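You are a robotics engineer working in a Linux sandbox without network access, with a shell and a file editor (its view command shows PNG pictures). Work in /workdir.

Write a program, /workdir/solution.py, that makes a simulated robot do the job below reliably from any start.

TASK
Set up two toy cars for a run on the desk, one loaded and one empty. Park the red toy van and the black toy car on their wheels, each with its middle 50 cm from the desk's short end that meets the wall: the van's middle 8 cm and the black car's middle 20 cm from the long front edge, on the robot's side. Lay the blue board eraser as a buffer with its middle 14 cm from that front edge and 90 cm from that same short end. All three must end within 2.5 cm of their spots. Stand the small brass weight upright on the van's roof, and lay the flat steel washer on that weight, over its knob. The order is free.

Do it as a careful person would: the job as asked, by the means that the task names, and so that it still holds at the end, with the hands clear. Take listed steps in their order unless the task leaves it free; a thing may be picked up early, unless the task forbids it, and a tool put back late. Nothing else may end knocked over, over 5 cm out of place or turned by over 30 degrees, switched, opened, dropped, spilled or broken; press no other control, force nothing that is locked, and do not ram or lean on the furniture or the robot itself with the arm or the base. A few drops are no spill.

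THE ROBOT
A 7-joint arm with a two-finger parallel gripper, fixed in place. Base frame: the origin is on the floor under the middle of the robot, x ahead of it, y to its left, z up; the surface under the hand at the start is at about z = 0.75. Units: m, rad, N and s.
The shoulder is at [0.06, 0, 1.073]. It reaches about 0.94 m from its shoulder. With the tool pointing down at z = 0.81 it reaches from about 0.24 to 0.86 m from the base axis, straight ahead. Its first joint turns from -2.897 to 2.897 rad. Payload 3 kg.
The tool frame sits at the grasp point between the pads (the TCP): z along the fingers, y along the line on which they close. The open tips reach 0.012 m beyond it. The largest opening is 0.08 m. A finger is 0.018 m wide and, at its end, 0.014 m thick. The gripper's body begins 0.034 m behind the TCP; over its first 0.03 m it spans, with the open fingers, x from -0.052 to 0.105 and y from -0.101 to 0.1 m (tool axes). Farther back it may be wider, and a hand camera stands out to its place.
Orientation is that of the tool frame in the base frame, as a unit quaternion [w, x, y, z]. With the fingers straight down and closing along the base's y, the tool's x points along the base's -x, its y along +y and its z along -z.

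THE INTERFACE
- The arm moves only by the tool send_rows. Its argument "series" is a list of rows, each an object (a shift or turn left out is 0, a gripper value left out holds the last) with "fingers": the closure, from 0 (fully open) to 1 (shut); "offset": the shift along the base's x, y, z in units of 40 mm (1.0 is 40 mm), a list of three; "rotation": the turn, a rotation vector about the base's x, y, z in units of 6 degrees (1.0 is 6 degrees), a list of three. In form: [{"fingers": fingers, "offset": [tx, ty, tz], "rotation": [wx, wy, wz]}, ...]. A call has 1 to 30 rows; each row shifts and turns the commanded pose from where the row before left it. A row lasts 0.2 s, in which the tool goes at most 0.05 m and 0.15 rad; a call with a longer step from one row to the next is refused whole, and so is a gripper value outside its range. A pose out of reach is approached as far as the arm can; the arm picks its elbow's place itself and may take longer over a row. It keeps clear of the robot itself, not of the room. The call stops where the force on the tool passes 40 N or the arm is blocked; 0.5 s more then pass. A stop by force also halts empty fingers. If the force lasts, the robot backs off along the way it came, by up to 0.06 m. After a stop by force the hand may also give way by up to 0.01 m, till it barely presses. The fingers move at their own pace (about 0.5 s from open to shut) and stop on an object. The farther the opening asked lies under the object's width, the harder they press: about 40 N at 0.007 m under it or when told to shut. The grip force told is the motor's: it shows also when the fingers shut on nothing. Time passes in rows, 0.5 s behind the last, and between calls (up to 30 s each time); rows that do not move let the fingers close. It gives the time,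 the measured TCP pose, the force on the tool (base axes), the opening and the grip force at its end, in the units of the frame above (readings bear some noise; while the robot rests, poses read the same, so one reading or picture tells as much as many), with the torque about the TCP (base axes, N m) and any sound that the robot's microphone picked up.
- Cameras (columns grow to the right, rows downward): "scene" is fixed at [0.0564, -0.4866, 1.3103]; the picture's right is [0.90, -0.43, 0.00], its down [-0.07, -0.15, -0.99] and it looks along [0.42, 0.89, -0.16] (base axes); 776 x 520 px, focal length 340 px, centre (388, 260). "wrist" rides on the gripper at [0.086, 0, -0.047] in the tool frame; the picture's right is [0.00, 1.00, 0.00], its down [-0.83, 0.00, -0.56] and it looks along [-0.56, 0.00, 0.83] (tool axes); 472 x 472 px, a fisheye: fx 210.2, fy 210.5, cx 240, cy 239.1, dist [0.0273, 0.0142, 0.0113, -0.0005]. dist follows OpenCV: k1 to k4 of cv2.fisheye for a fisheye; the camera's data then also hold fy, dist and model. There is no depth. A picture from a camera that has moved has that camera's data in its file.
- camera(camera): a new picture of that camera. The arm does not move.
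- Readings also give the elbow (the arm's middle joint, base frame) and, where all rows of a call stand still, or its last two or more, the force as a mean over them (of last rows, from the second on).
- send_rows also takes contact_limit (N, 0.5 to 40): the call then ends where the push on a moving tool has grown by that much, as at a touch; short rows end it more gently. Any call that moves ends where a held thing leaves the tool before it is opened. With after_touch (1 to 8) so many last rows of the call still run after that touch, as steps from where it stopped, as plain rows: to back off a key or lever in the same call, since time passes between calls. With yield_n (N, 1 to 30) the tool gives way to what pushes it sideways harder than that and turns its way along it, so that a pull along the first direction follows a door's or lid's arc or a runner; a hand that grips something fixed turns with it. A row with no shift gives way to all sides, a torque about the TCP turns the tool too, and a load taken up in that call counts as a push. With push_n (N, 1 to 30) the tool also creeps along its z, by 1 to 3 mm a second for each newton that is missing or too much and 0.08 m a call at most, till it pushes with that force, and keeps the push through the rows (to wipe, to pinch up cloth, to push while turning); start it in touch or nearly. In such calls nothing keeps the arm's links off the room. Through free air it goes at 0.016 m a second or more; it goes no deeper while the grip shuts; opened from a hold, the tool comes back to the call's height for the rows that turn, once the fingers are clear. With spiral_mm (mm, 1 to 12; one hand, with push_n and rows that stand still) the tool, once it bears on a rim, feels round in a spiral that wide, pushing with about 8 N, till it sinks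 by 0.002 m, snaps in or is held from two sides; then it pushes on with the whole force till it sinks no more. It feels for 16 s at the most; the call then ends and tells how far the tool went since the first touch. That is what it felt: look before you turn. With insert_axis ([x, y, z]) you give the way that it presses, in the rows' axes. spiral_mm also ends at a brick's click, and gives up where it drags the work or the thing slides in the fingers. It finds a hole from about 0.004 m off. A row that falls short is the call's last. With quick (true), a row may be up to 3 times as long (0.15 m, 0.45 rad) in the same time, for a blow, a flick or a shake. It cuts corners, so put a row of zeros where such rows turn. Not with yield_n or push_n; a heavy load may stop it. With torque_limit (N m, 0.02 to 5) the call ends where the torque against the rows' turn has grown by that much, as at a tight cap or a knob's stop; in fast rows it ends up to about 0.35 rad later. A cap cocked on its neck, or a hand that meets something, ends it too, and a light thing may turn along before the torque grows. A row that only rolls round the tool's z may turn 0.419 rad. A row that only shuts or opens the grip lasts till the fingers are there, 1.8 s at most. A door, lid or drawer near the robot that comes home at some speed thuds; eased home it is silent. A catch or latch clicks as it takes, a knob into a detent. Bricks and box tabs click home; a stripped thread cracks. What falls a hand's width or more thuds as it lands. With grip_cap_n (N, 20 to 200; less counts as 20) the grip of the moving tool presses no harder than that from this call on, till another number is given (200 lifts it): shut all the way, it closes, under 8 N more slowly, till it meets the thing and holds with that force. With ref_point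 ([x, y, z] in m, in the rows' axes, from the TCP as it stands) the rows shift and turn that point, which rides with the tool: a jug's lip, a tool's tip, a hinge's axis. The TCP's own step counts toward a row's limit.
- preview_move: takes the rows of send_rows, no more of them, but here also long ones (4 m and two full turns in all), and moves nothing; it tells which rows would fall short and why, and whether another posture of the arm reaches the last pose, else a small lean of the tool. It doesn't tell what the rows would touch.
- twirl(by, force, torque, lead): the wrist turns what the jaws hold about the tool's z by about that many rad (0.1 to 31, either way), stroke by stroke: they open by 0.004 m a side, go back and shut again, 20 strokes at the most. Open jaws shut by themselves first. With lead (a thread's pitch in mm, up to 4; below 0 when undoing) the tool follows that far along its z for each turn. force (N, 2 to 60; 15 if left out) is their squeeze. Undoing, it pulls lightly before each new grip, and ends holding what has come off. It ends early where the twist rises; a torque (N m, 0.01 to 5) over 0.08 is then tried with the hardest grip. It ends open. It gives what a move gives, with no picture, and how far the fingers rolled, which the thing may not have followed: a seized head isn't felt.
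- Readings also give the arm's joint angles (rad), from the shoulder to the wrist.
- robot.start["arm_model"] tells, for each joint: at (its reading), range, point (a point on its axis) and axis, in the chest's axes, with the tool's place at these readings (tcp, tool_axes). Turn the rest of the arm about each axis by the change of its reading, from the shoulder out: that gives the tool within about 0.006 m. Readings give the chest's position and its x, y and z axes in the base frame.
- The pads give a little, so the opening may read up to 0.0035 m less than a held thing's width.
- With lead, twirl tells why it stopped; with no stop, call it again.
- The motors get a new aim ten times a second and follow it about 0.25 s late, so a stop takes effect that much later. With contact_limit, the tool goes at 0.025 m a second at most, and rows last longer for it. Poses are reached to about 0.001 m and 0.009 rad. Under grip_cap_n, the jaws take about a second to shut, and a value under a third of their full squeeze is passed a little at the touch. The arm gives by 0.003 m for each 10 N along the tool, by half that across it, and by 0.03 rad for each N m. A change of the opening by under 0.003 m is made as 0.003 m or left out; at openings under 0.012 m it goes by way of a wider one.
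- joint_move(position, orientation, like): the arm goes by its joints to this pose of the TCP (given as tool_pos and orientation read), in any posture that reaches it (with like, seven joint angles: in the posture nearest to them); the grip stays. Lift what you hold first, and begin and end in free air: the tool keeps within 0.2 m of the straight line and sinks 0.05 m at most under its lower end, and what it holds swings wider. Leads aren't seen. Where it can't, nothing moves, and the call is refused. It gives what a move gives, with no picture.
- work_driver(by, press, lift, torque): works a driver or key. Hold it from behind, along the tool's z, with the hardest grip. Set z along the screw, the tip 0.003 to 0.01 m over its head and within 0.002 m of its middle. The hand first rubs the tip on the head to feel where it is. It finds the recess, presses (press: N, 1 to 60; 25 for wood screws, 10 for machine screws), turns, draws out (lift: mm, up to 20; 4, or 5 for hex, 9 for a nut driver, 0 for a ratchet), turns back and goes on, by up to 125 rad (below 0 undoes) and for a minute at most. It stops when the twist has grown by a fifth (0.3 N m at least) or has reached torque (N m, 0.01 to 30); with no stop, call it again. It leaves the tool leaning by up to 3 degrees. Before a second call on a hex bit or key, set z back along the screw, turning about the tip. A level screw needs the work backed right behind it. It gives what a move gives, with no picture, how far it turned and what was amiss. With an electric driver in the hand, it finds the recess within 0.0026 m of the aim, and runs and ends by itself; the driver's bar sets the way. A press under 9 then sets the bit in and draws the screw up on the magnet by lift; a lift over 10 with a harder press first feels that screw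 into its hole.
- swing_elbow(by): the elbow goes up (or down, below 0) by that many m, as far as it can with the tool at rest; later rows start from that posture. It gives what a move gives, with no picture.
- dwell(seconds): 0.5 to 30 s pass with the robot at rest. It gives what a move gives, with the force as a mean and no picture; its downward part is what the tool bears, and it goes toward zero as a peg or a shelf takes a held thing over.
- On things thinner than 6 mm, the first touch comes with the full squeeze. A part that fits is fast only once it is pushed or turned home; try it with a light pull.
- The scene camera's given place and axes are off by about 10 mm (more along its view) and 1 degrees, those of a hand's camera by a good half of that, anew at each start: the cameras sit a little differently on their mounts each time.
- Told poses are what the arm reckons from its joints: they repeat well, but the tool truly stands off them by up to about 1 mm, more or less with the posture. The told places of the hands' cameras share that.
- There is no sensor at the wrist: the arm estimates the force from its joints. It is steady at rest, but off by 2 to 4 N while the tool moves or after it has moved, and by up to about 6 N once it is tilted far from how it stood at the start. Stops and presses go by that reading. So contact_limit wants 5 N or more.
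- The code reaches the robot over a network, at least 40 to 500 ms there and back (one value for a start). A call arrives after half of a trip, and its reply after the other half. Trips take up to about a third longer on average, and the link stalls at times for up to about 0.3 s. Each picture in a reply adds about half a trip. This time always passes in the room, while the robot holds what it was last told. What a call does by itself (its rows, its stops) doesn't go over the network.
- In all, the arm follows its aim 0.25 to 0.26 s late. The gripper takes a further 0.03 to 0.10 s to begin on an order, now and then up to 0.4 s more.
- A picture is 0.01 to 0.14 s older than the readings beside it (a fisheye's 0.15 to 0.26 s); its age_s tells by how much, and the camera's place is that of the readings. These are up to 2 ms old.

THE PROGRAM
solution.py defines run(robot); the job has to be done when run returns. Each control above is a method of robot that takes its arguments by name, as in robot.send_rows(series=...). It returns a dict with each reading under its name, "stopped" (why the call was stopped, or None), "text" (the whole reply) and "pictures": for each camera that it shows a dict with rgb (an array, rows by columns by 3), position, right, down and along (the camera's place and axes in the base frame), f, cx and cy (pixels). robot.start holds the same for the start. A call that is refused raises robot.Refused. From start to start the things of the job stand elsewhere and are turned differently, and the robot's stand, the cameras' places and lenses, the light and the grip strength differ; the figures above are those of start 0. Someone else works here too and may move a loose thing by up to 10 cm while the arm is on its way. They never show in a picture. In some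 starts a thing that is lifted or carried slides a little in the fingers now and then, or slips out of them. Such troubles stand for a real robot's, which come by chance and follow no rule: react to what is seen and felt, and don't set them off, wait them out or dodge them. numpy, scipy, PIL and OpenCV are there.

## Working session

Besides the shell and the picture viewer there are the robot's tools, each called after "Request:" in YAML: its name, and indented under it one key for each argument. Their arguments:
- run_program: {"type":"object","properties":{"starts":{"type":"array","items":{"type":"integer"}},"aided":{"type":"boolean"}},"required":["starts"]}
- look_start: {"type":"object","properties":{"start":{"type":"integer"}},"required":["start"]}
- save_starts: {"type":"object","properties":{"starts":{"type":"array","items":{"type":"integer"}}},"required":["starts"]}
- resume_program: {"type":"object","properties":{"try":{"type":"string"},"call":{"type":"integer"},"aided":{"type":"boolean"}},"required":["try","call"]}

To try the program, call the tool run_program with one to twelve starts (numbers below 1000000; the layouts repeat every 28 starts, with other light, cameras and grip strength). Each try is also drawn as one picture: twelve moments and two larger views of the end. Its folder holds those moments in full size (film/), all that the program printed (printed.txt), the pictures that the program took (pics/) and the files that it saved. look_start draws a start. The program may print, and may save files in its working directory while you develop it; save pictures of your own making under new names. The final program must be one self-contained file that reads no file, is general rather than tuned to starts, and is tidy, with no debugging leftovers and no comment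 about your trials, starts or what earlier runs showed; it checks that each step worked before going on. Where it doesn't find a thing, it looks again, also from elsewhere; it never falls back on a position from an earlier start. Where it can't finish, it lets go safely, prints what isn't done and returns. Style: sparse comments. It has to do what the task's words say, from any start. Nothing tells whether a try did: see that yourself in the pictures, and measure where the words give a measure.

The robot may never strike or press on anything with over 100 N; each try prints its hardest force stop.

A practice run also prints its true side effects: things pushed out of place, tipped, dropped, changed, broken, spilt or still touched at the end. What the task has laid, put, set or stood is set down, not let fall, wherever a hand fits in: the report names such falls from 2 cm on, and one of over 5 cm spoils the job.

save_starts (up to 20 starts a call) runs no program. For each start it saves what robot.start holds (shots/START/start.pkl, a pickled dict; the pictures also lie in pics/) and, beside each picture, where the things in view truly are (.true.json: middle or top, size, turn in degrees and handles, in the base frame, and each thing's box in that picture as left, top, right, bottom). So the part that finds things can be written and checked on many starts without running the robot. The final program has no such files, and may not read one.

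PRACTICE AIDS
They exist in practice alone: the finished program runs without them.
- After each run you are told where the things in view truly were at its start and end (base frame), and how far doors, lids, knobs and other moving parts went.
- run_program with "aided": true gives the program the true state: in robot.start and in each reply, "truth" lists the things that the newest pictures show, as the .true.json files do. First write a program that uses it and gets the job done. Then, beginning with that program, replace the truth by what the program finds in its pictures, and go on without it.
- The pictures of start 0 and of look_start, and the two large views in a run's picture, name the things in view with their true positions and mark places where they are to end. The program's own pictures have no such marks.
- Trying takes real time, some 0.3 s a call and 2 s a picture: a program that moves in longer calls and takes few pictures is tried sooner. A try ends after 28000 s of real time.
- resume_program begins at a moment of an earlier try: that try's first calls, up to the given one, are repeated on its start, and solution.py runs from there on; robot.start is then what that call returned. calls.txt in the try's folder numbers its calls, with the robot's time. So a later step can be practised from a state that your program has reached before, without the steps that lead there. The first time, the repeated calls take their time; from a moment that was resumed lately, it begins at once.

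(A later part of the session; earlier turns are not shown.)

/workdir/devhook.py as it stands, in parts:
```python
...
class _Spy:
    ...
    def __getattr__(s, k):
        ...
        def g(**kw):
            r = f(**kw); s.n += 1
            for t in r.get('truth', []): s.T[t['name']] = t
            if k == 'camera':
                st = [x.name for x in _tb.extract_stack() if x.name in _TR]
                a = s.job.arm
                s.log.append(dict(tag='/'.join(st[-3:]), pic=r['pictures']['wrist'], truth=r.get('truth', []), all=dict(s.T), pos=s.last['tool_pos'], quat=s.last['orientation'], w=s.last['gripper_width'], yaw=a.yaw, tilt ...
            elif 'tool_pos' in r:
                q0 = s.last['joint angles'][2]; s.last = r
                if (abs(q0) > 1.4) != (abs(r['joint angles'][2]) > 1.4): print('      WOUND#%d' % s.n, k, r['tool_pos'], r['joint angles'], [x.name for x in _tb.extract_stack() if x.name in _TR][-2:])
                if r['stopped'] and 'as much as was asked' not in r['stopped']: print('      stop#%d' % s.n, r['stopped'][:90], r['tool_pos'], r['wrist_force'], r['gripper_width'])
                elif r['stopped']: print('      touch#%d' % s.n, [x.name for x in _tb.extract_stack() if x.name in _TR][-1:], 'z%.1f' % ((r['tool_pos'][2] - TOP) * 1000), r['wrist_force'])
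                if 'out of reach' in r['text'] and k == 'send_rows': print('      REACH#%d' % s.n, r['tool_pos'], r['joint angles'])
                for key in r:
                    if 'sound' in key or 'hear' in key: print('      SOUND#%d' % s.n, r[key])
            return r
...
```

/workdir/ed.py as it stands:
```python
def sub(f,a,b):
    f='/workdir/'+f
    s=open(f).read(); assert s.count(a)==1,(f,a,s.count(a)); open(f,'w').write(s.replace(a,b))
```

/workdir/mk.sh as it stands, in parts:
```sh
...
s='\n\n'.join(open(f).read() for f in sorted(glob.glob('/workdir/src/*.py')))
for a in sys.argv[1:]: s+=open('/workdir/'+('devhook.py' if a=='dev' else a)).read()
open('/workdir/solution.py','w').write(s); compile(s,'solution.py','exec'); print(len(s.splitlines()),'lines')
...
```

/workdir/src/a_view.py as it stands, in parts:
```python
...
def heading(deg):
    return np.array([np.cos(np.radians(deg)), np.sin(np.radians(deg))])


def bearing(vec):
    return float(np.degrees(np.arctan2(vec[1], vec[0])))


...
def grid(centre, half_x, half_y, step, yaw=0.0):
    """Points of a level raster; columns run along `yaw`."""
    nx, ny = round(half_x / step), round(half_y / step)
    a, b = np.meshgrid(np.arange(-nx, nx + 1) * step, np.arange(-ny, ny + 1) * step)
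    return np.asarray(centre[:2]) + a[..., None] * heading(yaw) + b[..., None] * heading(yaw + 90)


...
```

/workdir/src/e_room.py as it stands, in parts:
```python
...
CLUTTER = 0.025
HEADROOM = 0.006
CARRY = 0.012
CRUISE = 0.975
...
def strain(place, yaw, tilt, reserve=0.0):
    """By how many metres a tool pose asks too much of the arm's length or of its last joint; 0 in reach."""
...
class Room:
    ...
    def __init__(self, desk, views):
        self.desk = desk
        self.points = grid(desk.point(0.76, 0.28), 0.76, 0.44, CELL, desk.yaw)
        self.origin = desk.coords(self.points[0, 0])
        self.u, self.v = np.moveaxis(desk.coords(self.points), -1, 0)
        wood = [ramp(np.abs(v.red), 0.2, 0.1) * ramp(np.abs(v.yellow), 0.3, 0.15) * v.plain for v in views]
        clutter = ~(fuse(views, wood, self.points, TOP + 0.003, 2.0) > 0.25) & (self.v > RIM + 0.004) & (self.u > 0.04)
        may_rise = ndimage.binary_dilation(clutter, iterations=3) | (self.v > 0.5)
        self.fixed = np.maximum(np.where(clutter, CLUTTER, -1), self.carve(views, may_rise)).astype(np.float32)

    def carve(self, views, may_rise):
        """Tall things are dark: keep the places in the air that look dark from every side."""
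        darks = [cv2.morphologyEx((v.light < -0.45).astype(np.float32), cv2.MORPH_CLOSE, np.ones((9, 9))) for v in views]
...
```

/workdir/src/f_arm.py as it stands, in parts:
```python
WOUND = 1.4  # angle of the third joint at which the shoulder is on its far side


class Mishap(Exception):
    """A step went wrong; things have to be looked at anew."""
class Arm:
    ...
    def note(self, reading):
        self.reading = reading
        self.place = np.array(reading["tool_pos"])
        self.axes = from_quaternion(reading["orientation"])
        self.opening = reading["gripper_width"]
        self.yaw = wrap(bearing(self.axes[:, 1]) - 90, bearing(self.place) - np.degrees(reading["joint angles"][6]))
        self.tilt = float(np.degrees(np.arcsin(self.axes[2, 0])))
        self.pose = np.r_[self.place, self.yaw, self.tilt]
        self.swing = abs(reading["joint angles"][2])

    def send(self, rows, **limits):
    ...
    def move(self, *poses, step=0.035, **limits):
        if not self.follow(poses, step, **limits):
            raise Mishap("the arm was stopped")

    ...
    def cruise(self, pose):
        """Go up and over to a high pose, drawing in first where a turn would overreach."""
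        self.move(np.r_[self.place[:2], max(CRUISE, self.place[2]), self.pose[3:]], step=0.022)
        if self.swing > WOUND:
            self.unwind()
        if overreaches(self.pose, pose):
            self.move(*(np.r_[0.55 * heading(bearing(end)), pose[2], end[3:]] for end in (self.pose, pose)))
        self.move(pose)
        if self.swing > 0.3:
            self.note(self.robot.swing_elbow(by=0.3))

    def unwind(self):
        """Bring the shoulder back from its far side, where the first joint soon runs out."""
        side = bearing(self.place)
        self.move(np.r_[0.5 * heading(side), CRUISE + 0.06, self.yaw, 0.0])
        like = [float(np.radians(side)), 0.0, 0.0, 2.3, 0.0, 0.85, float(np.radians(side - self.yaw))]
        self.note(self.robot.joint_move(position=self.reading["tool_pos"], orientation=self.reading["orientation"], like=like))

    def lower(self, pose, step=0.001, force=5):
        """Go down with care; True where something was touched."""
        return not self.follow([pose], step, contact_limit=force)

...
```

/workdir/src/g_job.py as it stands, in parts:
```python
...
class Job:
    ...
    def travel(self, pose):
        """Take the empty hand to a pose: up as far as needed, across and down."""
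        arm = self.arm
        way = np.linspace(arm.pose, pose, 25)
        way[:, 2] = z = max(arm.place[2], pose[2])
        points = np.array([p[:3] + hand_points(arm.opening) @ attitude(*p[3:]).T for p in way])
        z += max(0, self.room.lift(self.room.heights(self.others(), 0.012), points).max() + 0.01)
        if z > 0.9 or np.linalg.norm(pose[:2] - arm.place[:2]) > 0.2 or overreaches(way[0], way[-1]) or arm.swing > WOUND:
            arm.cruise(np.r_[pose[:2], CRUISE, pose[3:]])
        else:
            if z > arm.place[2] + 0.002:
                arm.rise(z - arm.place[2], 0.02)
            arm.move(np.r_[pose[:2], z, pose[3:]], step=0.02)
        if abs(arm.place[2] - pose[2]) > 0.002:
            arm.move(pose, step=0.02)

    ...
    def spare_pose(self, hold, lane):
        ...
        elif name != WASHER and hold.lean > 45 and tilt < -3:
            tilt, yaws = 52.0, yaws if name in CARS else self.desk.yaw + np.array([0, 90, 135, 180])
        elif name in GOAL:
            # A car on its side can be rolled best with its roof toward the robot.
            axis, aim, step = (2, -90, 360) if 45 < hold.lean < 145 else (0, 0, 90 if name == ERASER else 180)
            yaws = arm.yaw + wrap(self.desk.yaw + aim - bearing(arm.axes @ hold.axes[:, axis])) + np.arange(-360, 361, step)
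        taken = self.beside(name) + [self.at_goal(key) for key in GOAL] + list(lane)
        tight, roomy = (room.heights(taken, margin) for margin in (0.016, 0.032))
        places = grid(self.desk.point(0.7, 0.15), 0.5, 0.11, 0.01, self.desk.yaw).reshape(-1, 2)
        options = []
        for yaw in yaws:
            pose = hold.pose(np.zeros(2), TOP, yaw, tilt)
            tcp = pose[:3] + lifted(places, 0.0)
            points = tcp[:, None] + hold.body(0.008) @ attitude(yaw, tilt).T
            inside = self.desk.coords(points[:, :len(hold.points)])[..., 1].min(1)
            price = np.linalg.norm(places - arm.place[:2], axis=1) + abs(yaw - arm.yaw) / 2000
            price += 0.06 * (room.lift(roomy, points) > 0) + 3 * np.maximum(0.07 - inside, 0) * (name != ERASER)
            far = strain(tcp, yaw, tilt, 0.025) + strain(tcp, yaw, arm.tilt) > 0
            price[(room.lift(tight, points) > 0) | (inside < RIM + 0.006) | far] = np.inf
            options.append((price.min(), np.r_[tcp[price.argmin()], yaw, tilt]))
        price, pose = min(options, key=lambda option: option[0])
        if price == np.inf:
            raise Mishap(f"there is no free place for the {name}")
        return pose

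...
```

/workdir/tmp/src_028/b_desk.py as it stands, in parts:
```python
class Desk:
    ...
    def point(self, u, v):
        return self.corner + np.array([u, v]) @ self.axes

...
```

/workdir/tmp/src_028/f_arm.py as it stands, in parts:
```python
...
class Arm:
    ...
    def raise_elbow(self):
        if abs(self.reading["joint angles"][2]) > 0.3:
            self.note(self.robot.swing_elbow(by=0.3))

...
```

```bash
cd /workdir && echo == 36299; grep -v "route\|search\|release" runs/040_start36299/out.txt | cut -c1-230 | awk '/REACH/{n++; if(n>2) next} !/REACH/{n=0} {print}' | head -64
```

```text
== 36299
  #0-42 t61 p13 learn_desk  -> None |  w0.0802 
  #46-46 t98 p14 sight red van -> red van(0.5989 0.1535 0.7620 y45 l0 s0.61)[err [-0.1  0.5 -2. ] y0 tl0] |  w0.0802 
  #46-57 t114 p15 pick red van -> [-0.0006  0.      0.0091] | [  0.5952   0.156    0.77   -44.8514 -25.0946] w0.0749 19N
  #57-62 t142 p15 carry red van -> None | [  0.2058   0.5721   0.7894  44.6441 -24.9272] w0.0749 19N
      touch#64 ['set_down'] z23.6 [-3.6, 3.2, 1.6]
  #57-68 t154 p15 put_aside red van -> None |  w0.0802 
  ## MESS red(0.371 0.101 z12 t112) era(0.645 0.102 z14 t0) bla(0.962 0.384 z12 t0) bra(0.732 0.030 z8 t0) was(1.035 0.043 z1 t0) t162
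  #77-77 t170 p17 sight black car -> black car(0.8270 0.3534 0.7600 y-17 l0 s0.67)[err [-0.   0.4 -2. ] y0 tl0] |  w0.0802 
  #77-84 t182 p18 pick black car -> [-0.0206 -0.     -0.0031] | [  0.8455   0.3477   0.7677 163.4243  30.2431] w0.0296 19N
  #84-87 t191 p18 carry black car -> None | [  0.8151   0.1897   0.7846 135.2048  30.0905] w0.0296 20N
      touch#88 ['set_down'] z17.5 [-0.7, 3.3, 0.3]
  #84-92 t202 p18 put_aside black car -> None |  w0.0798 
  #95-95 t205 p19 sight black car -> black car(0.8016 0.2030 0.7600 y-45 l0 s0.75)[err [-0.4 -0.  -2. ] y-0 tl0] |  w0.0798 
  #95-102 t218 p20 pick black car -> [ 0.0003 -0.      0.0103] | [  0.7982   0.2006   0.7695  45.1073 -24.8858] w0.0752 18N
  #102-109 t257 p20 carry black car -> None | [  0.0676   0.6579   0.7865  44.6536 -24.8237] w0.0752 18N
      REACH#111 [0.0654, 0.6556, 0.7851] [1.3, 1.466, 0.323, 0.489, 0.22, 1.929, 0.681]
      REACH#113 [0.0651, 0.6541, 0.7848] [1.265, 1.471, 0.447, 0.504, 0.096, 1.922, 0.705]
      touch#116 ['set_down'] z22.8 [-3.3, 1.4, 1.0]
  #102-120 t277 p20 put_aside black car -> None |  w0.0802 
  ## MESS red(0.371 0.101 z12 t112) era(0.645 0.102 z14 t0) bla(0.213 0.076 z7 t167) bra(0.732 0.030 z8 t0) was(1.035 0.043 z1 t0) t286
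  #135-142 t313 p25 sight red van -> red van(0.2094 0.5710 0.7629 y497 l114 s0.54)[err [-0.6 -2.   0.9] y-0 tl112] |  w0.0802 
  #142-150 t324 p26 pick red van -> [-0.002  -0.      0.0044] | [  0.212    0.5731   0.7664 226.7937 -20.1095] w0.0756 19N
  #150-153 t335 p26 carry red van -> None | [  0.21     0.5742   0.7878  44.8374 -20.1659] w0.0756 18N
      touch#155 ['set_down'] z20.8 [-2.8, 3.1, 1.9]
  #150-159 t348 p26 put_aside red van -> None |  w0.0802 
  #162-169 t368 p29 sight red van -> red van(0.2140 0.5794 0.7620 y-43 l0 s0.51)[err [ 0.   0.4 -2. ] y0 tl0] |  w0.0802 
  #177-177 t386 p31 sight red van -> red van(0.2145 0.5795 0.7620 y-42 l0 s0.56)[err [ 0.5  0.5 -2. ] y1 tl0] |  w0.0802 
  #177-184 t399 p32 pick red van -> [-0.0004 -0.      0.0031] | [  0.2143   0.5798   0.7651 -42.4535   0.    ] w0.0289 20N
  #184-186 t405 p32 carry red van -> None | [  0.2851   0.4657   0.784  -45.134    0.1058] w0.0289 20N
      touch#187 ['set_down'] z15.1 [-0.1, 1.8, 1.4]
  #194-194 t420 p33 sight red van -> red van(0.2852 0.4665 0.7620 y-46 l0 s0.51)[err [ 0.2  0.5 -2. ] y0 tl0] |  w0.0798 
  #202-202 t432 p35 sight eraser -> eraser(0.4038 0.3797 0.7640 y45 l0 s0.79)[err [0.8 0.7 0. ] y-0 tl0] |  w0.0798 
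  #205-205 t437 p36 is_still eraser -> False |  w0.0798 
  #202-205 pick eraser(0.4038 0.3797 0.7640 y45 l0 s0.79)[err [-61.2  42.7   0. ] y-5 tl0] RAISED Mishap('the eraser has moved')
eraser: the eraser has moved
  #216-216 t451 p38 sight eraser -> eraser(0.3994 0.3690 0.7640 y53 l0 s0.01)[err [-65.6  32.    0. ] y3 tl0] |  w0.0798 
  #216-223 t465 p40 find eraser -> None |  w0.0798 
  #228-228 t472 p41 sight eraser -> eraser(0.4652 0.3373 0.7640 y50 l0 s0.80)[err [0.2 0.3 0. ] y-0 tl0] |  w0.0798 
  #228-239 t488 p42 pick eraser -> [-0.     0.     0.003] | [ 0.4653  0.3371  0.767  49.7987 -0.2004] w0.0342 17N
  #239-241 t496 p42 carry eraser -> None | [ 0.6098  0.2245  0.7861 44.6673  0.2366] w0.0342 17N
      touch#242 ['set_down'] z17.0 [-0.7, 0.2, 0.1]
  #249-249 t511 p43 sight eraser -> eraser(0.6091 0.2254 0.7640 y45 l0 s0.82)[err [0.1 0.4 0. ] y-0 tl0] |  w0.0802 
  #256-263 t540 p47 sight black car -> black car(0.0810 0.6671 0.7614 y-31 l168 s0.63)[err [-0.   0.1  4.4] y0 tl167] |  w0.0802 
      stop#265 stopped in row 17: the arm was blocked (hand on something outside); the commanded pose is  [0.0737, 0.6785, 0.8103] [2.5, 1.5, -0.3] 0.0802
  #263-265 pick black car(0.0810 0.6671 0.7614 y-31 l168 s0.63)[err [-0.   0.1  4.4] y0 tl167] RAISED Mishap('the arm was stopped')
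black car: the arm was stopped
      stop#272 stopped in row 19: the arm was blocked; the commanded pose is now the measured one [0.092, 0.6668, 0.9795] [2.5, 2.7, 0.0] 0.0802
black car: the arm was stopped
      stop#279 stopped in row 19: the arm was blocked; the commanded pose is now the measured one [0.0922, 0.6688, 0.9768] [1.7, 3.8, -1.7] 0.0802
black car: the arm was stopped
      stop#286 stopped in row 19: the arm was blocked; the commanded pose is now the measured one [0.0794, 0.676, 0.9761] [2.2, 2.6, -1.0] 0.0802
black car: the arm was stopped
      stop#293 stopped in row 19: the arm was blocked; the commanded pose is now the measured one [0.0796, 0.6758, 0.9751] [3.9, 2.5, -1.1] 0.0802
black car: the arm was stopped
      stop#300 stopped in row 19: the arm was blocked; the commanded pose is now the measured one [0.0791, 0.6752, 0.9773] [3.2, 2.5, -1.0] 0.0802
black car: the arm was stopped
      stop#301 stopped in row 2: the arm was blocked (hand on something outside); the commanded pose is n [0.0872, 0.6669, 0.9766] [3.6, 2.5, -0.2] 0.0802
      stop#307 stopped in row 19: the arm was blocked; the commanded pose is now the measured one [0.0805, 0.6762, 0.9773] [1.9, 4.4, -0.5] 0.0802
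black car: the arm was stopped
      stop#310 stopped in row 2: the arm was blocked; the commanded pose is now the measured one [0.0808, 0.6761, 0.9778] [2.3, 3.5, -1.4] 0.0802
black car: the arm was stopped
      stop#317 stopped in row 19: the arm was blocked; the commanded pose is now the measured one [0.0889, 0.6681, 0.977] [1.6, 3.5, -1.0] 0.0802
black car: the arm was stopped
      stop#324 stopped in row 19: the force on the tool passed its limit at 40 N (the readings are from a [0.0793, 0.6766, 0.9764] [2.7, 3.3, -0.6] 0.0802
```

```bash
cd /workdir && python - <<'P'
from ed import sub
sub('src/f_arm.py','''WOUND = 1.4  # angle of the third joint at which the shoulder is on its far side


''','')
sub('src/f_arm.py','''        self.swing = abs(reading["joint angles"][2])
''','''        self.wound = abs(joints[2]) > 1.4 or abs(joints[4]) > 1.8
''')
sub('src/f_arm.py','''        self.reading = reading
''','''        self.reading, joints = reading, reading["joint angles"]
''')
sub('src/f_arm.py','np.degrees(reading["joint angles"][6]))','np.degrees(joints[6]))')
sub('src/f_arm.py','if self.swing > WOUND:','if self.wound:')
sub('src/f_arm.py','if self.swing > 0.3:','if abs(self.reading["joint angles"][2]) > 0.3:')
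s=open('src/f_arm.py').read(); a=s.index('    def unwind'); b=s.index('    def lower')
open('src/f_arm.py','w').write(s[:a]+'''    def unwind(self):
        """Bring shoulder and wrist back from their far sides, where the joints soon run out."""
        side = bearing(self.place)
        place = np.r_[0.5 * heading(side), CRUISE + 0.06]
        self.move(np.r_[place, self.yaw, 0.0])
        cos, sin = heading(side / 2).tolist()
        like = [float(np.radians(side)), -0.3, 0.0, 2.5, 0.0, 0.9, 0.0]
        self.note(self.robot.joint_move(position=place.tolist(), orientation=[0.0, -sin, cos, 0.0], like=like))

'''+s[b:])
sub('src/g_job.py','arm.swing > WOUND','arm.wound')
sub('src/e_room.py','''.astype(np.float32)

    def carve''','''.astype(np.float32)
        self.fixed[self.u < 0.02] = WALL

    def carve''')
sub('src/e_room.py','HEADROOM = 0.006\n','WALL = 0.5\nHEADROOM = 0.006\n')
sub('src/g_job.py','''            far = strain(''','''            price += 5 * np.maximum(0.6 - np.linalg.norm(places, axis=1), 0) * (abs(tilt - arm.tilt) > 5)
            far = strain(''')
sub('src/g_job.py','places = grid(self.desk.point(0.7, 0.15), 0.5, 0.11,','places = grid(self.desk.point(0.75, 0.15), 0.47, 0.11,')
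sub('devhook.py',"""q0 = s.last['joint angles'][2]; s.last = r""","""q0 = s.last['joint angles']; q1 = r['joint angles']; s.last = r""")
sub('devhook.py',"""(abs(q0) > 1.4) != (abs(r['joint angles'][2]) > 1.4)""","""(abs(q0[2]) > 1.4 or abs(q0[4]) > 1.8) != (abs(q1[2]) > 1.4 or abs(q1[4]) > 1.8)""")
P
for r in 33203 35279; do echo == $r; grep "WOUND\|##\|RAISED\|REACH\| pick \|stop#" runs/040_start$r/out.txt | cut -c1-170 | head -40; done; grep WOUND runs/040_start36299/out.txt; sed -n '/def spare_pose/,/def thread/p' src/g_job.py
```

```text
== 33203
  #57-67 t139 p18 pick red van -> [ 0.0004 -0.      0.0088] | [  0.5758   0.1748   0.7701 -44.8973 -25.1804] w0.0748 19N
  ## MESS red(1.051 0.110 z12 t112) era(0.720 0.141 z14 t0) bla(0.962 0.385 z12 t0) bra(0.821 0.207 z8 t0) was(0.972 0.026 z1 t6) t173
  #86-94 t197 p21 pick black car -> [-0.0085 -0.      0.0047] | [  0.7843   0.3213   0.7647 -16.4382  -0.0806] w0.0291 19N
  #104-112 t239 p23 pick black car -> [ 0.0012 -0.      0.0106] | [  0.7634   0.1652   0.7701  44.926  -24.8702] w0.0751 20N
  ## MESS red(1.051 0.110 z12 t112) era(0.699 0.142 z14 t0) bla(0.370 0.109 z7 t167) bra(0.821 0.207 z8 t0) was(0.972 0.026 z1 t6) t295
  #151-158 t348 p31 pick red van -> [-0.0006  0.      0.0005] | [  0.659    0.0593   0.7634 -44.4112  -0.0628] w0.0202 20N
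  #211-218 t467 p44 pick red van -> [-0.0022 -0.      0.0042] | [  0.6568   0.0592   0.7661  48.2876 -20.0755] w0.0758 21N
  #249-256 t548 p51 pick eraser -> [-0.0004 -0.      0.003 ] | [ 0.4332  0.3333  0.767  34.8037 -0.0751] w0.0350 17N
  #274-281 t598 p55 pick red van -> [ 0.001  -0.      0.0035] | [  0.6741   0.0731   0.7655 -26.3498   0.1115] w0.0287 20N
  #303-311 t664 p59 pick eraser -> [0.0003 0.     0.0032] | [ 0.5057  0.3459  0.7672 45.645   0.0612] w0.0354 16N
  #336-346 t738 p65 pick black car -> [0.0123 0.     0.0226] | [  0.1588   0.5567   0.7663 147.4724  50.264 ] w0.0299 18N
  #376-387 t824 p71 pick black car -> [-0.0002  0.      0.0052] | [  0.1693   0.5363   0.7652 -40.6025   0.    ] w0.0291 20N
  #404-412 t879 p75 pick brass weight -> [0.0008 0.     0.0048] | [ 0.5671  0.2928  0.7632 45.0283 -0.2555] w0.0148 18N
  #431-438 t936 p78 pick washer -> [-0.      0.      0.0113] | [ 0.5449  0.0579  0.7626 44.9224  0.1497] w0.0224 20N
  #456-467 t987 p81 pick washer -> [0.     0.     0.0112] | [ 0.6098  0.069   0.7624 45.0282  0.1058] w0.0224 20N
  ## END red(0.500 0.080 z14 t0) era(0.900 0.140 z14 t0) bla(0.499 0.200 z12 t0) bra(0.488 0.081 z32 t5) was(0.486 0.081 z35 t7) t1101
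== 35279
  #51-59 t122 p15 pick red van -> [-0.0004 -0.      0.0078] | [  0.5284   0.0899   0.7689 -45.2695 -24.9676] w0.0751 19N
  ## MESS red(1.061 0.150 z12 t112) era(0.612 0.188 z14 t0) bla(0.960 0.386 z12 t0) bra(0.758 0.177 z8 t0) was(0.814 0.200 z1 t0) t156
  #79-86 t178 p18 pick black car -> [0.0082 0.     0.0051] | [  0.7638   0.2802   0.7651 -17.1349   0.2095] w0.0292 16N
  #96-96 pick black car(0.7244 0.1374 0.7600 y-45 l0 s0.75)[err [-0.6 -0.6 -2. ] y-0 tl0] RAISED Mishap('there is no room to take the black car')
  ## mess failed there is no room to take the black car
  ## MESS red(1.061 0.150 z12 t112) era(0.612 0.188 z14 t0) bla(1.040 0.261 z12 t0) bra(0.758 0.177 z8 t0) was(0.814 0.200 z1 t0) t220
  #120-127 t264 p25 pick red van -> [-0.0002 -0.      0.0013] | [  0.6605   0.0441   0.7642 134.3551  -0.2112] w0.0202 16N
  #162-169 t353 p33 pick red van -> [-0.0011  0.      0.0033] | [  0.6591   0.0446   0.7656  46.7911 -19.8575] w0.0758 16N
  #195-202 t418 p39 pick red van -> [-0.0002 -0.      0.0031] | [  0.6655   0.053    0.7651 -41.7292   0.2143] w0.0290 16N
  #222-230 t488 p43 pick eraser -> [0.    0.    0.004] | [ 0.3708  0.3891  0.768  44.6667  0.106 ] w0.0349 16N
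  #249-258 t547 p47 pick black car -> [-0.0001  0.      0.0047] | [  0.7241   0.1372   0.7647 134.4606   0.1057] w0.0292 16N
  #279-287 t618 p51 pick brass weight -> [-0.0006 -0.      0.0064] | [ 0.4653  0.2788  0.7648 44.7727  0.1059] w0.0148 17N
  #306-313 t672 p54 pick washer -> [0.0002 0.     0.0108] | [ 0.5216  0.2562  0.762  44.7724  0.1682] w0.0229 16N
  ## END red(0.501 0.080 z14 t0) era(0.900 0.141 z14 t0) bla(0.498 0.201 z12 t0) bra(0.489 0.078 z32 t6) was(0.488 0.077 z35 t9) t778
    def spare_pose(self, hold, lane):
        """The tool pose for the nearest bare place off the lane; a toppled thing is turned toward upright in it."""
        room, arm, name = self.room, self.arm, hold.name
        tilt, yaws = arm.tilt, [self.desk.yaw + 90]
        if name in CARS and hold.lean > 145 and tilt > 35:
            tilt, yaws = ON_END, self.desk.yaw + np.array([0, 180])
        elif name != WASHER and hold.lean > 45 and tilt < -3:
            tilt, yaws = 52.0, yaws if name in CARS else self.desk.yaw + np.array([0, 90, 135, 180])
        elif name in GOAL:
            # A car on its side can be rolled best with its roof toward the robot.
            axis, aim, step = (2, -90, 360) if 45 < hold.lean < 145 else (0, 0, 90 if name == ERASER else 180)
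            yaws = arm.yaw + wrap(self.desk.yaw + aim - bearing(arm.axes @ hold.axes[:, axis])) + np.arange(-360, 361, step)
        taken = self.beside(name) + [self.at_goal(key) for key in GOAL] + list(lane)
        tight, roomy = (room.heights(taken, margin) for margin in (0.016, 0.032))
        places = grid(self.desk.point(0.75, 0.15), 0.47, 0.11, 0.01, self.desk.yaw).reshape(-1, 2)
        options = []
        for yaw in yaws:
            pose = hold.pose(np.zeros(2), TOP, yaw, tilt)
            tcp = pose[:3] + lifted(places, 0.0)
            points = tcp[:, None] + hold.body(0.008) @ attitude(yaw, tilt).T
            inside = self.desk.coords(points[:, :len(hold.points)])[..., 1].min(1)
            price = np.linalg.norm(places - arm.place[:2], axis=1) + abs(yaw - arm.yaw) / 2000
            price += 0.06 * (room.lift(roomy, points) > 0) + 3 * np.maximum(0.07 - inside, 0) * (name != ERASER)
            price += 5 * np.maximum(0.6 - np.linalg.norm(places, axis=1), 0) * (abs(tilt - arm.tilt) > 5)
            far = strain(tcp, yaw, tilt, 0.025) + strain(tcp, yaw, arm.tilt) > 0
            price[(room.lift(tight, points) > 0) | (inside < RIM + 0.006) | far] = np.inf
            options.append((price.min(), np.r_[tcp[price.argmin()], yaw, tilt]))
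        price, pose = min(options, key=lambda option: option[0])
        if price == np.inf:
            raise Mishap(f"there is no free place for the {name}")
        return pose

    def put_aside(self, hold, lane=()):
        pose = self.spare_pose(hold, lane)
        self.carry(hold, pose)
        if abs(pose[4] - self.arm.tilt) > 5:
            above = pose + [0, 0, CARRY, 0, 0]
            self.arm.move(np.r_[above[:4], self.arm.tilt], above, step=0.01)
        self.set_down(hold, pose)

    def thread(self, pose):
```

```bash
cd /workdir && ls && wc -l src/*.py && cat mk.sh && cat exp_5.py && cat exp_6.py
```

```text
dev.py
devhook.py
ed.py
exp_1.py
exp_2.py
exp_3.py
exp_4.py
exp_5.py
exp_6.py
exp_base.py
exp_s.py
exp_t.py
good_021.py
good_025.py
good_028.py
mk.sh
pics
proto1.py
proto2.py
proto3.py
runs
shots
show.sh
solution.py
src
start0
t_a.py
t_b.py
t_c.py
t_cal.py
t_crop.py
t_cue.py
t_d.py
t_desk.py
t_e.py
t_e2.py
t_f.py
t_fit.py
t_fixed.py
t_fuse.py
t_h.py
t_hand.py
t_lens.py
t_order.py
t_ov.py
t_pad.py
t_pose.py
t_room.py
t_route.py
t_shape.py
t_spot.py
t_stack.py
t_w.py
tmp
  206 src/a_view.py
   55 src/b_desk.py
   85 src/c_spot.py
  171 src/d_fit.py
  151 src/e_room.py
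  126 src/f_arm.py
  579 src/g_job.py
 1373 total
#!/bin/bash
# mk.sh [dev]
python - "$@" <<'P'
import glob,sys
s='\n\n'.join(open(f).read() for f in sorted(glob.glob('/workdir/src/*.py')))
for a in sys.argv[1:]: s+=open('/workdir/'+('devhook.py' if a=='dev' else a)).read()
open('/workdir/solution.py','w').write(s); compile(s,'solution.py','exec'); print(len(s.splitlines()),'lines')
P


import pickle as _pk
def _job(robot, name):
    r = robot.send_rows(series=[{}]); robot.start = r
    job = Job(robot); robot.job = job
    D = _pk.load(open('/workdir/runs/%s/dev.pkl' % name, 'rb'))
    job.arm.mount[:] = D['mount']; job.arm.shifts = [D['shift']] * 12
    job.desk = Desk(*D['desk'])
    room = job.room = Room.__new__(Room); room.desk = job.desk
    room.points = grid(job.desk.point(0.76, 0.28), 0.76, 0.44, CELL, job.desk.yaw)
    room.origin = job.desk.coords(room.points[0, 0]); room.u, room.v = np.moveaxis(job.desk.coords(room.points), -1, 0); room.fixed = D['fixed']
    for u in (0.5, 0.9): job.overlook(job.desk.point(u, 0.14), job.desk.yaw + 90)
    _sync(job); return job
def _sync(job):
    for n in ORDER:
        T = _spy.T[_NAMES[n]]; job.things[n] = Thing(n, T['centre'], T['yaw'] * (n not in ROUND))
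def _state(job, tag):
    job.let_go(); job.overlook(job.desk.point(0.55, 0.14), job.desk.yaw + 90); s = tag
    for n in ORDER:
        T = _spy.T[_NAMES[n]]; s += ' %s(%.3f %.3f z%.0f t%d)' % (n[:3], *job.desk.coords(T['centre']), (T['centre'][2] - TOP) * 1000, T['tilt'])
    print('  ##', s, 't%.0f' % _spy.last['time_s'])

def _stage(job, name, options, lean=None):
    global grip_options
    t = job.examine(name); old = grip_options; ways = options(t)
    if not ways: return
    grip_options = lambda th, sq, rim: ways
    TIP_HEIGHT[name], keep = 0.005, TIP_HEIGHT[name]; job.is_still = lambda *a: True
    try: hold = job.pick(t)
    finally: grip_options = old; TIP_HEIGHT[name] = keep; del job.is_still
    hold.lean = 90; job.shaken.add(name); job.put_aside(hold); job.handled = None
def _tip(job, name):
    if name == CAR: job.put_aside(job.pick(job.examine(name)))
    _stage(job, name, lambda t: [(0, wrap(t.yaw + 90, job.desk.yaw + 90, 180), -25.0, 0.0, 0.076)] * (t.lean < 10))
def _roof(job, name):
    _stage(job, name, lambda t: [(0, bearing(t.axes[:2, 2]), -10.0, 0.0, 0.076)] * (100 < t.lean < 130))
def run(robot):
    job = Job(robot); job.learn_desk()
    k = job.things[VAN].xy[1] > 0.174
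    for f, *a in [(_tip, VAN), (_roof, VAN)][:1 + k] + [(_tip, CAR)]:
        try: f(job, *a)
        except Mishap as e: print('  ## mess failed', e); job.let_go()
        _state(job, 'MESS')
    job.work(); _state(job, 'END'); print('left', set(ORDER) - job.done); job.let_go()


import pickle as _pk

def run(robot):
    r = robot.send_rows(series=[{}]); robot.start = r; arm = Arm(robot)
    def say(tag): print(tag, np.round(arm.pose, 3).tolist(), arm.reading['joint angles'], arm.reading['elbow'], arm.reading['time_s'], arm.reading['stopped'])
    say('start'); u = arm.unwind
    def un(): say('before'); u(); say('after')
    arm.unwind = un
    arm.cruise(np.r_[0.28, 0.5, CRUISE, 134, 0]); say('there')
```

```bash
cd /workdir && cat src/f_arm.py && cat src/e_room.py
```

```text
class Mishap(Exception):
    """A step went wrong; things have to be looked at anew."""


class Arm:
    """Every move starts from the measured pose. A pose is x, y, z, yaw and tilt."""

    def __init__(self, robot):
        self.robot = robot
        self.mount = np.zeros(6)
        self.shifts = []
        self.load = None
        self.shut = False
        self.note(robot.start)

    def note(self, reading):
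        self.reading, joints = reading, reading["joint angles"]
        self.place = np.array(reading["tool_pos"])
        self.axes = from_quaternion(reading["orientation"])
        self.opening = reading["gripper_width"]
        self.yaw = wrap(bearing(self.axes[:, 1]) - 90, bearing(self.place) - np.degrees(joints[6]))
        self.tilt = float(np.degrees(np.arcsin(self.axes[2, 0])))
        self.pose = np.r_[self.place, self.yaw, self.tilt]
        self.wound = abs(joints[2]) > 1.4 or abs(joints[4]) > 1.8

    def send(self, rows, **limits):
        self.note(self.robot.send_rows(series=rows, **limits))
        stopped = self.reading["stopped"]
        if self.load and (self.opening < 0.8 * self.load or "left the tool" in (stopped or "")):
            self.load = None
            raise Mishap("it slipped from the fingers")
        return not stopped

    def follow(self, poses, step=0.035, **limits):
        """Go through the poses; False where the arm was stopped."""
        path = [self.pose]
        for pose in poses:
            leg = pose - path[-1]
            count = max(1, int(np.ceil(max(np.linalg.norm(leg[:3]) / step, np.linalg.norm(leg[3:]) / 6.5))))
            path.extend(np.linspace(path[-1], pose, count + 1)[1:])
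        path = np.array(path + [path[-1]])
        axes = Rotation.from_matrix([self.axes] + [attitude(*pose[3:]) for pose in path[1:]])
        turns = (axes[1:] * axes[:-1].inv()).as_rotvec(degrees=True)
        turns /= np.maximum(1, np.linalg.norm(turns, axis=1, keepdims=True) / 8.4)
        rows = [{"offset": (shift / 0.04).tolist(), "rotation": (turn / 6).tolist()}
                for shift, turn in zip(np.diff(path[:, :3], axis=0), turns)]
        return all(self.send(rows[k:k + 30], **limits) for k in range(0, len(rows), 30))

    def move(self, *poses, step=0.035, **limits):
        if not self.follow(poses, step, **limits):
            raise Mishap("the arm was stopped")

    def settle(self, pose, within=0.0006):
        for _ in range(5):
            off = np.abs(self.pose - pose)
            if np.hypot(*off[:2]) < within and off[2] < 0.002 and off[3] < 1.5:
                break
            self.move(pose, step=0.005)
        if np.linalg.norm(self.place - pose[:3]) > 0.004:
            raise Mishap("the arm does not get there")

    def rise(self, by, step=0.01):
        self.move(self.pose + [0, 0, by, 0, 0], step=step)

    def cruise(self, pose):
        """Go up and over to a high pose, drawing in first where a turn would overreach."""
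        self.move(np.r_[self.place[:2], max(CRUISE, self.place[2]), self.pose[3:]], step=0.022)
        if self.wound:
            self.unwind()
        if overreaches(self.pose, pose):
            self.move(*(np.r_[0.55 * heading(bearing(end)), pose[2], end[3:]] for end in (self.pose, pose)))
        self.move(pose)
        if abs(self.reading["joint angles"][2]) > 0.3:
            self.note(self.robot.swing_elbow(by=0.3))

    def unwind(self):
        """Bring shoulder and wrist back from their far sides, where the joints soon run out."""
        side = bearing(self.place)
        place = np.r_[0.5 * heading(side), CRUISE + 0.06]
        self.move(np.r_[place, self.yaw, 0.0])
        cos, sin = heading(side / 2).tolist()
        like = [float(np.radians(side)), -0.3, 0.0, 2.5, 0.0, 0.9, 0.0]
        self.note(self.robot.joint_move(position=place.tolist(), orientation=[0.0, -sin, cos, 0.0], like=like))

    def lower(self, pose, step=0.001, force=5):
        """Go down with care; True where something was touched."""
        return not self.follow([pose], step, contact_limit=force)

    def grip(self, opening):
        self.load, self.shut = None, opening == 0
        self.send([{"fingers": float(np.clip(1 - opening / 0.08, 0, 1))}, {}, {}], grip_cap_n=20)

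    def look(self, picture=None):
        picture = picture or self.robot.camera(camera="wrist")["pictures"]["wrist"]
        self.shifts.append(self.place + self.axes @ LENS - picture["position"])
        return View(picture, self.reading, self.mount, np.median(self.shifts[:12], 0))


class Hold:
    """A thing in the fingers, given in tool axes; the pads centre it between them."""

    def __init__(self, thing, pose, opening):
        tool = attitude(*pose[3:])
        self.name, self.lean, self.opening = thing.name, thing.lean, opening
        self.middle = (thing.place - pose[:3]) @ tool * [1, 0, 1]
        self.axes = tool.T @ thing.axes
        self.points = self.middle + (thing.points() - thing.place) @ tool
        self.width = np.ptp(self.points[:, 1])

    def body(self, gap=0.0):
        return np.vstack([self.points, hand_points(self.opening + 2 * gap)])

    def pose(self, xy, floor, yaw, tilt):
        """The tool pose that rests the thing on this floor with its middle over `xy`."""
        tool = attitude(yaw, tilt)
        return np.r_[xy - (tool @ self.middle)[:2], floor - (self.points @ tool[2]).min(), yaw, tilt]

    def below(self, pose):
        """The thing as it would stand on the desk under a hand at this pose."""
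        tool = attitude(*pose[3:])
        return standing(self.name, pose[:2] + (tool @ self.middle)[:2], bearing(tool @ self.axes[:, 0]))

    def slide(self, view):
        """How far a washer has slid along the pads; only its top face shows, as its sides mirror the desk."""
        face = view.tcp + view.tool @ self.middle + [0, 0, SIZE[self.name][2] / 2]
        return (fit(Thing(self.name, face), [view], (0, 1)).place - face) @ view.tool[:, 0]
CELL = 0.004
CLUTTER = 0.025
WALL = 0.5
HEADROOM = 0.006
CARRY = 0.012
CRUISE = 0.975
RIM = 0.032  # width of the desk's rounded front edge


def span(a, b, step):
    return np.linspace(a, b, int(np.ceil(abs(b - a) / step)) + 1)


def hand_points(opening):
    """Points on the underside of the hand and the wrist, in tool axes."""
    parts = [corners([-0.032, 0, 0.032], span(-0.102, 0.102, 0.016), [-0.034]),
             corners([-0.032, 0.032], span(-0.102, 0.102, 0.03), [-0.07, -0.1]),
             corners(span(0.05, 0.105, 0.015), [-0.016, 0, 0.016], [-0.034]),
             corners([-0.052], span(-0.05, 0.05, 0.02), [-0.055, -0.1]),
             disc(0.05, -0.13)[::2], disc(0.085, -0.17)[::2], disc(0.065, -0.22)[::2], disc(0.055, -0.28)[::2]]
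    for side in (-1, 1):
        parts.append(corners([-0.009, 0, 0.009], side * (opening / 2 + np.array([0, 0.007, 0.014])), [TIP]))
        parts.append(corners([-0.011, 0, 0.011], [side * (opening / 2 + 0.026)], [-0.015]))
    return np.vstack(parts)


def strain(place, yaw, tilt, reserve=0.0):
    """By how many metres a tool pose asks too much of the arm's length or of its last joint; 0 in reach."""
    along = attitude(yaw, tilt)[:, 2]
    wrist = place - 0.207 * along
    radial = np.arctan2(wrist[..., 1], wrist[..., 0])
    arm = wrist - lifted(0.06 * np.stack([np.cos(radial), np.sin(radial)], -1), 1.073)
    length = np.hypot(arm @ along, np.linalg.norm(np.cross(arm, along), axis=-1) - 0.088)
    twist = np.abs(yaw - np.degrees(radial) - 45) - 160
    return np.maximum(length + reserve - 0.708, 0) + np.maximum(0.3 - length, 0) + 0.002 * np.maximum(twist, 0)


def overreaches(start, end):
    """Whether the straight way between two poses asks more of the arm than its ends do."""
    strains = [strain(pose[:3], *pose[3:]) for pose in np.linspace(start, end, 25)]
    return max(strains) > max(strains[0], strains[-1]) + 0.001


class Room:
    """Heights over the desk: its clutter as surveyed, and the job's things as last seen."""

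    def __init__(self, desk, views):
        self.desk = desk
        self.points = grid(desk.point(0.76, 0.28), 0.76, 0.44, CELL, desk.yaw)
        self.origin = desk.coords(self.points[0, 0])
        self.u, self.v = np.moveaxis(desk.coords(self.points), -1, 0)
        wood = [ramp(np.abs(v.red), 0.2, 0.1) * ramp(np.abs(v.yellow), 0.3, 0.15) * v.plain for v in views]
        clutter = ~(fuse(views, wood, self.points, TOP + 0.003, 2.0) > 0.25) & (self.v > RIM + 0.004) & (self.u > 0.04)
        may_rise = ndimage.binary_dilation(clutter, iterations=3) | (self.v > 0.5)
        self.fixed = np.maximum(np.where(clutter, CLUTTER, -1), self.carve(views, may_rise)).astype(np.float32)
        self.fixed[self.u < 0.02] = WALL

    def carve(self, views, may_rise):
        """Tall things are dark: keep the places in the air that look dark from every side."""
        darks = [cv2.morphologyEx((v.light < -0.45).astype(np.float32), cv2.MORPH_CLOSE, np.ones((9, 9))) for v in views]
        levels = np.arange(0.05, 0.2, 0.01)
        solid = []
        for level in levels:
            seen = dark = 0
            for view, image in zip(views, darks):
                value, clear = np.moveaxis(view.sample(np.dstack([image, view.clear]), lifted(self.points, TOP + level)), -1, 0)
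                seen, dark = seen + (clear > 0.99), dark + (clear > 0.99) * value
            solid.append((seen >= 3) & (dark > 0.85 * seen) & may_rise & (self.v > 0.1))
        labels, _ = ndimage.label(ndimage.binary_opening(np.array(solid), np.ones((3, 3, 3))))
        # A small patch afloat is only where dark things line up.
        real = np.bincount(labels.ravel()) >= 150
        real[labels[0]] = True
        return np.where(real[labels] & (labels > 0), levels[:, None, None] + 0.01, -1).max(0)

    def erase(self, thing):
        """Take one of the job's things out of the fixed clutter."""
        self.fixed[self.footprint(thing, 0.005)] = -1
        clutter = self.fixed > 0
        self.fixed[self.footprint(thing, 0.014) & ~ndimage.binary_opening(clutter, np.ones((3, 3)))] = -1

    def cells(self, xy):
        at = np.rint((self.desk.coords(xy) - self.origin) / CELL).astype(int)
        return np.clip(at[..., 1], 0, self.u.shape[0] - 1), np.clip(at[..., 0], 0, self.u.shape[1] - 1)

    def footprint(self, thing, margin=0.0):
        mask = np.zeros(self.u.shape, np.uint8)
        rows, cols = self.cells(thing.points())
        cv2.fillConvexPoly(mask, cv2.convexHull(np.stack([cols, rows], 1).astype(np.int32)), 1)
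        return cv2.distanceTransform(1 - mask, cv2.DIST_L2, 5) * CELL <= margin

    def heights(self, things, margin):
        heights = self.fixed.copy()
        for thing in things:
            area = self.footprint(thing)
            heights[area] = np.maximum(heights[area], thing.points()[:, 2].max() - TOP)
        reach = np.linalg.norm(grid([0, 0], margin, margin, CELL), axis=-1) <= margin + CELL / 4
        return cv2.dilate(heights, reach.astype(np.uint8))

    def lift(self, heights, points):
        """How far these points would have to rise to clear everything."""
        return (heights[self.cells(points)] + HEADROOM - (points[..., 2] - TOP)).max(-1)

    def route(self, things, body, start, end, rolls):
        """Tool poses that take the hand and its load low over the desk, from just above `start` to above `end`."""
        yaw, tilt = start[3:]
        above = max(0, start[2] + (body @ attitude(yaw, tilt)[2]).min() - TOP)
        place = start[:3] - [0, 0, above]
        step = 2 * CELL
        here, there = self.desk.coords(place), self.desk.coords(end)
        low = np.floor((np.minimum(np.minimum(here, there) - 0.15, [9, 0.04]) - here) / step)
        high = np.ceil((np.maximum(here, there) + 0.15 - here) / step)
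        lattice = here + step * np.stack(np.meshgrid(np.arange(low[0], high[0] + 1), np.arange(low[1], high[1] + 1)), -1)
        xy, v = self.desk.corner + lattice @ self.desk.axes, lattice[..., 1]
        turns = round((end[3] - yaw) / 15)
        yaws = yaw + 15.0 * np.arange(min(turns, 0) - 6, max(turns, 0) + 7)
        maps = [np.pad(self.heights(things, margin), 100, mode="edge") for margin in (0.004, 0.016)]
        row, col = np.rint((lattice[0, 0] - self.origin)[::-1] / CELL).astype(int) + 100
        lifts = np.full((2, len(yaws), *v.shape), CARRY)
        costs = np.zeros(lifts.shape[1:])
        for k, angle in enumerate(yaws):
            points = body @ attitude(angle, tilt).T
            shifts = np.rint(points[:, :2] @ self.desk.axes.T / CELL).astype(int) + [col, row]
            for (c, r), z in zip(shifts, points[:, 2] + place[2] - TOP):
                for lift, heights in zip(lifts[:, k], maps):
                    np.maximum(lift, heights[r:r + 2 * len(v):2, c:c + 2 * v.shape[1]:2] + HEADROOM - z, out=lift)
            askew = abs(np.sin(np.radians(angle - self.desk.yaw))) * rolls
            costs[k] = 1 + askew + (6 + 6 * askew) * ramp(v, 0.085, 0.03) + 3000 * strain(lifted(xy, place[2]), angle, tilt)
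        first = (6 - min(turns, 0), -int(low[1]), -int(low[0]))
        lifts[0][first] = CARRY + above
        extra = (lifts - CARRY) / 0.02
        costs += 4 * extra[0] + extra[0] ** 2 + 1.5 * extra[1]
        last = (first[0] + turns, *np.rint((there - lattice[0, 0])[::-1] / step).astype(int))
        k, r, c = cheapest_way(costs, first, last)
        way = np.column_stack([xy[r, c], ndimage.maximum_filter1d(lifts[0][k, r, c], 5), yaws[k]])
        way = np.vstack([way[:1], ndimage.uniform_filter1d(way, 3, axis=0), [*end[:2], way[-1, 2], end[3]]])
        way[0, 2] = way[1, 2]
        return np.column_stack([way + [0, 0, place[2], 0], np.full(len(way), tilt)])


def cheapest_way(costs, first, last):
    """Indices of the cheapest chain of neighbouring cells through layers of cost."""
    index = np.arange(costs.size).reshape(costs.shape)
    links = [(index[:-1], index[1:], 1.5), (index[:, :-1], index[:, 1:], 1.0), (index[:, :, :-1], index[:, :, 1:], 1.0),
             (index[:, :-1, :-1], index[:, 1:, 1:], 1.42), (index[:, :-1, 1:], index[:, 1:, :-1], 1.42)]
    a, b, length = (np.concatenate([np.broadcast_to(link[i], link[0].shape).ravel() for link in links]) for i in range(3))
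    graph = csr_matrix((length * (costs.flat[a] + costs.flat[b]), (a, b)), (costs.size,) * 2)
    previous = dijkstra(graph, directed=False, indices=index[last], return_predecessors=True)[1]
    chain = [index[first]]
    while chain[-1] != index[last]:
        chain.append(previous[chain[-1]])
    return np.unravel_index(chain, costs.shape)
```

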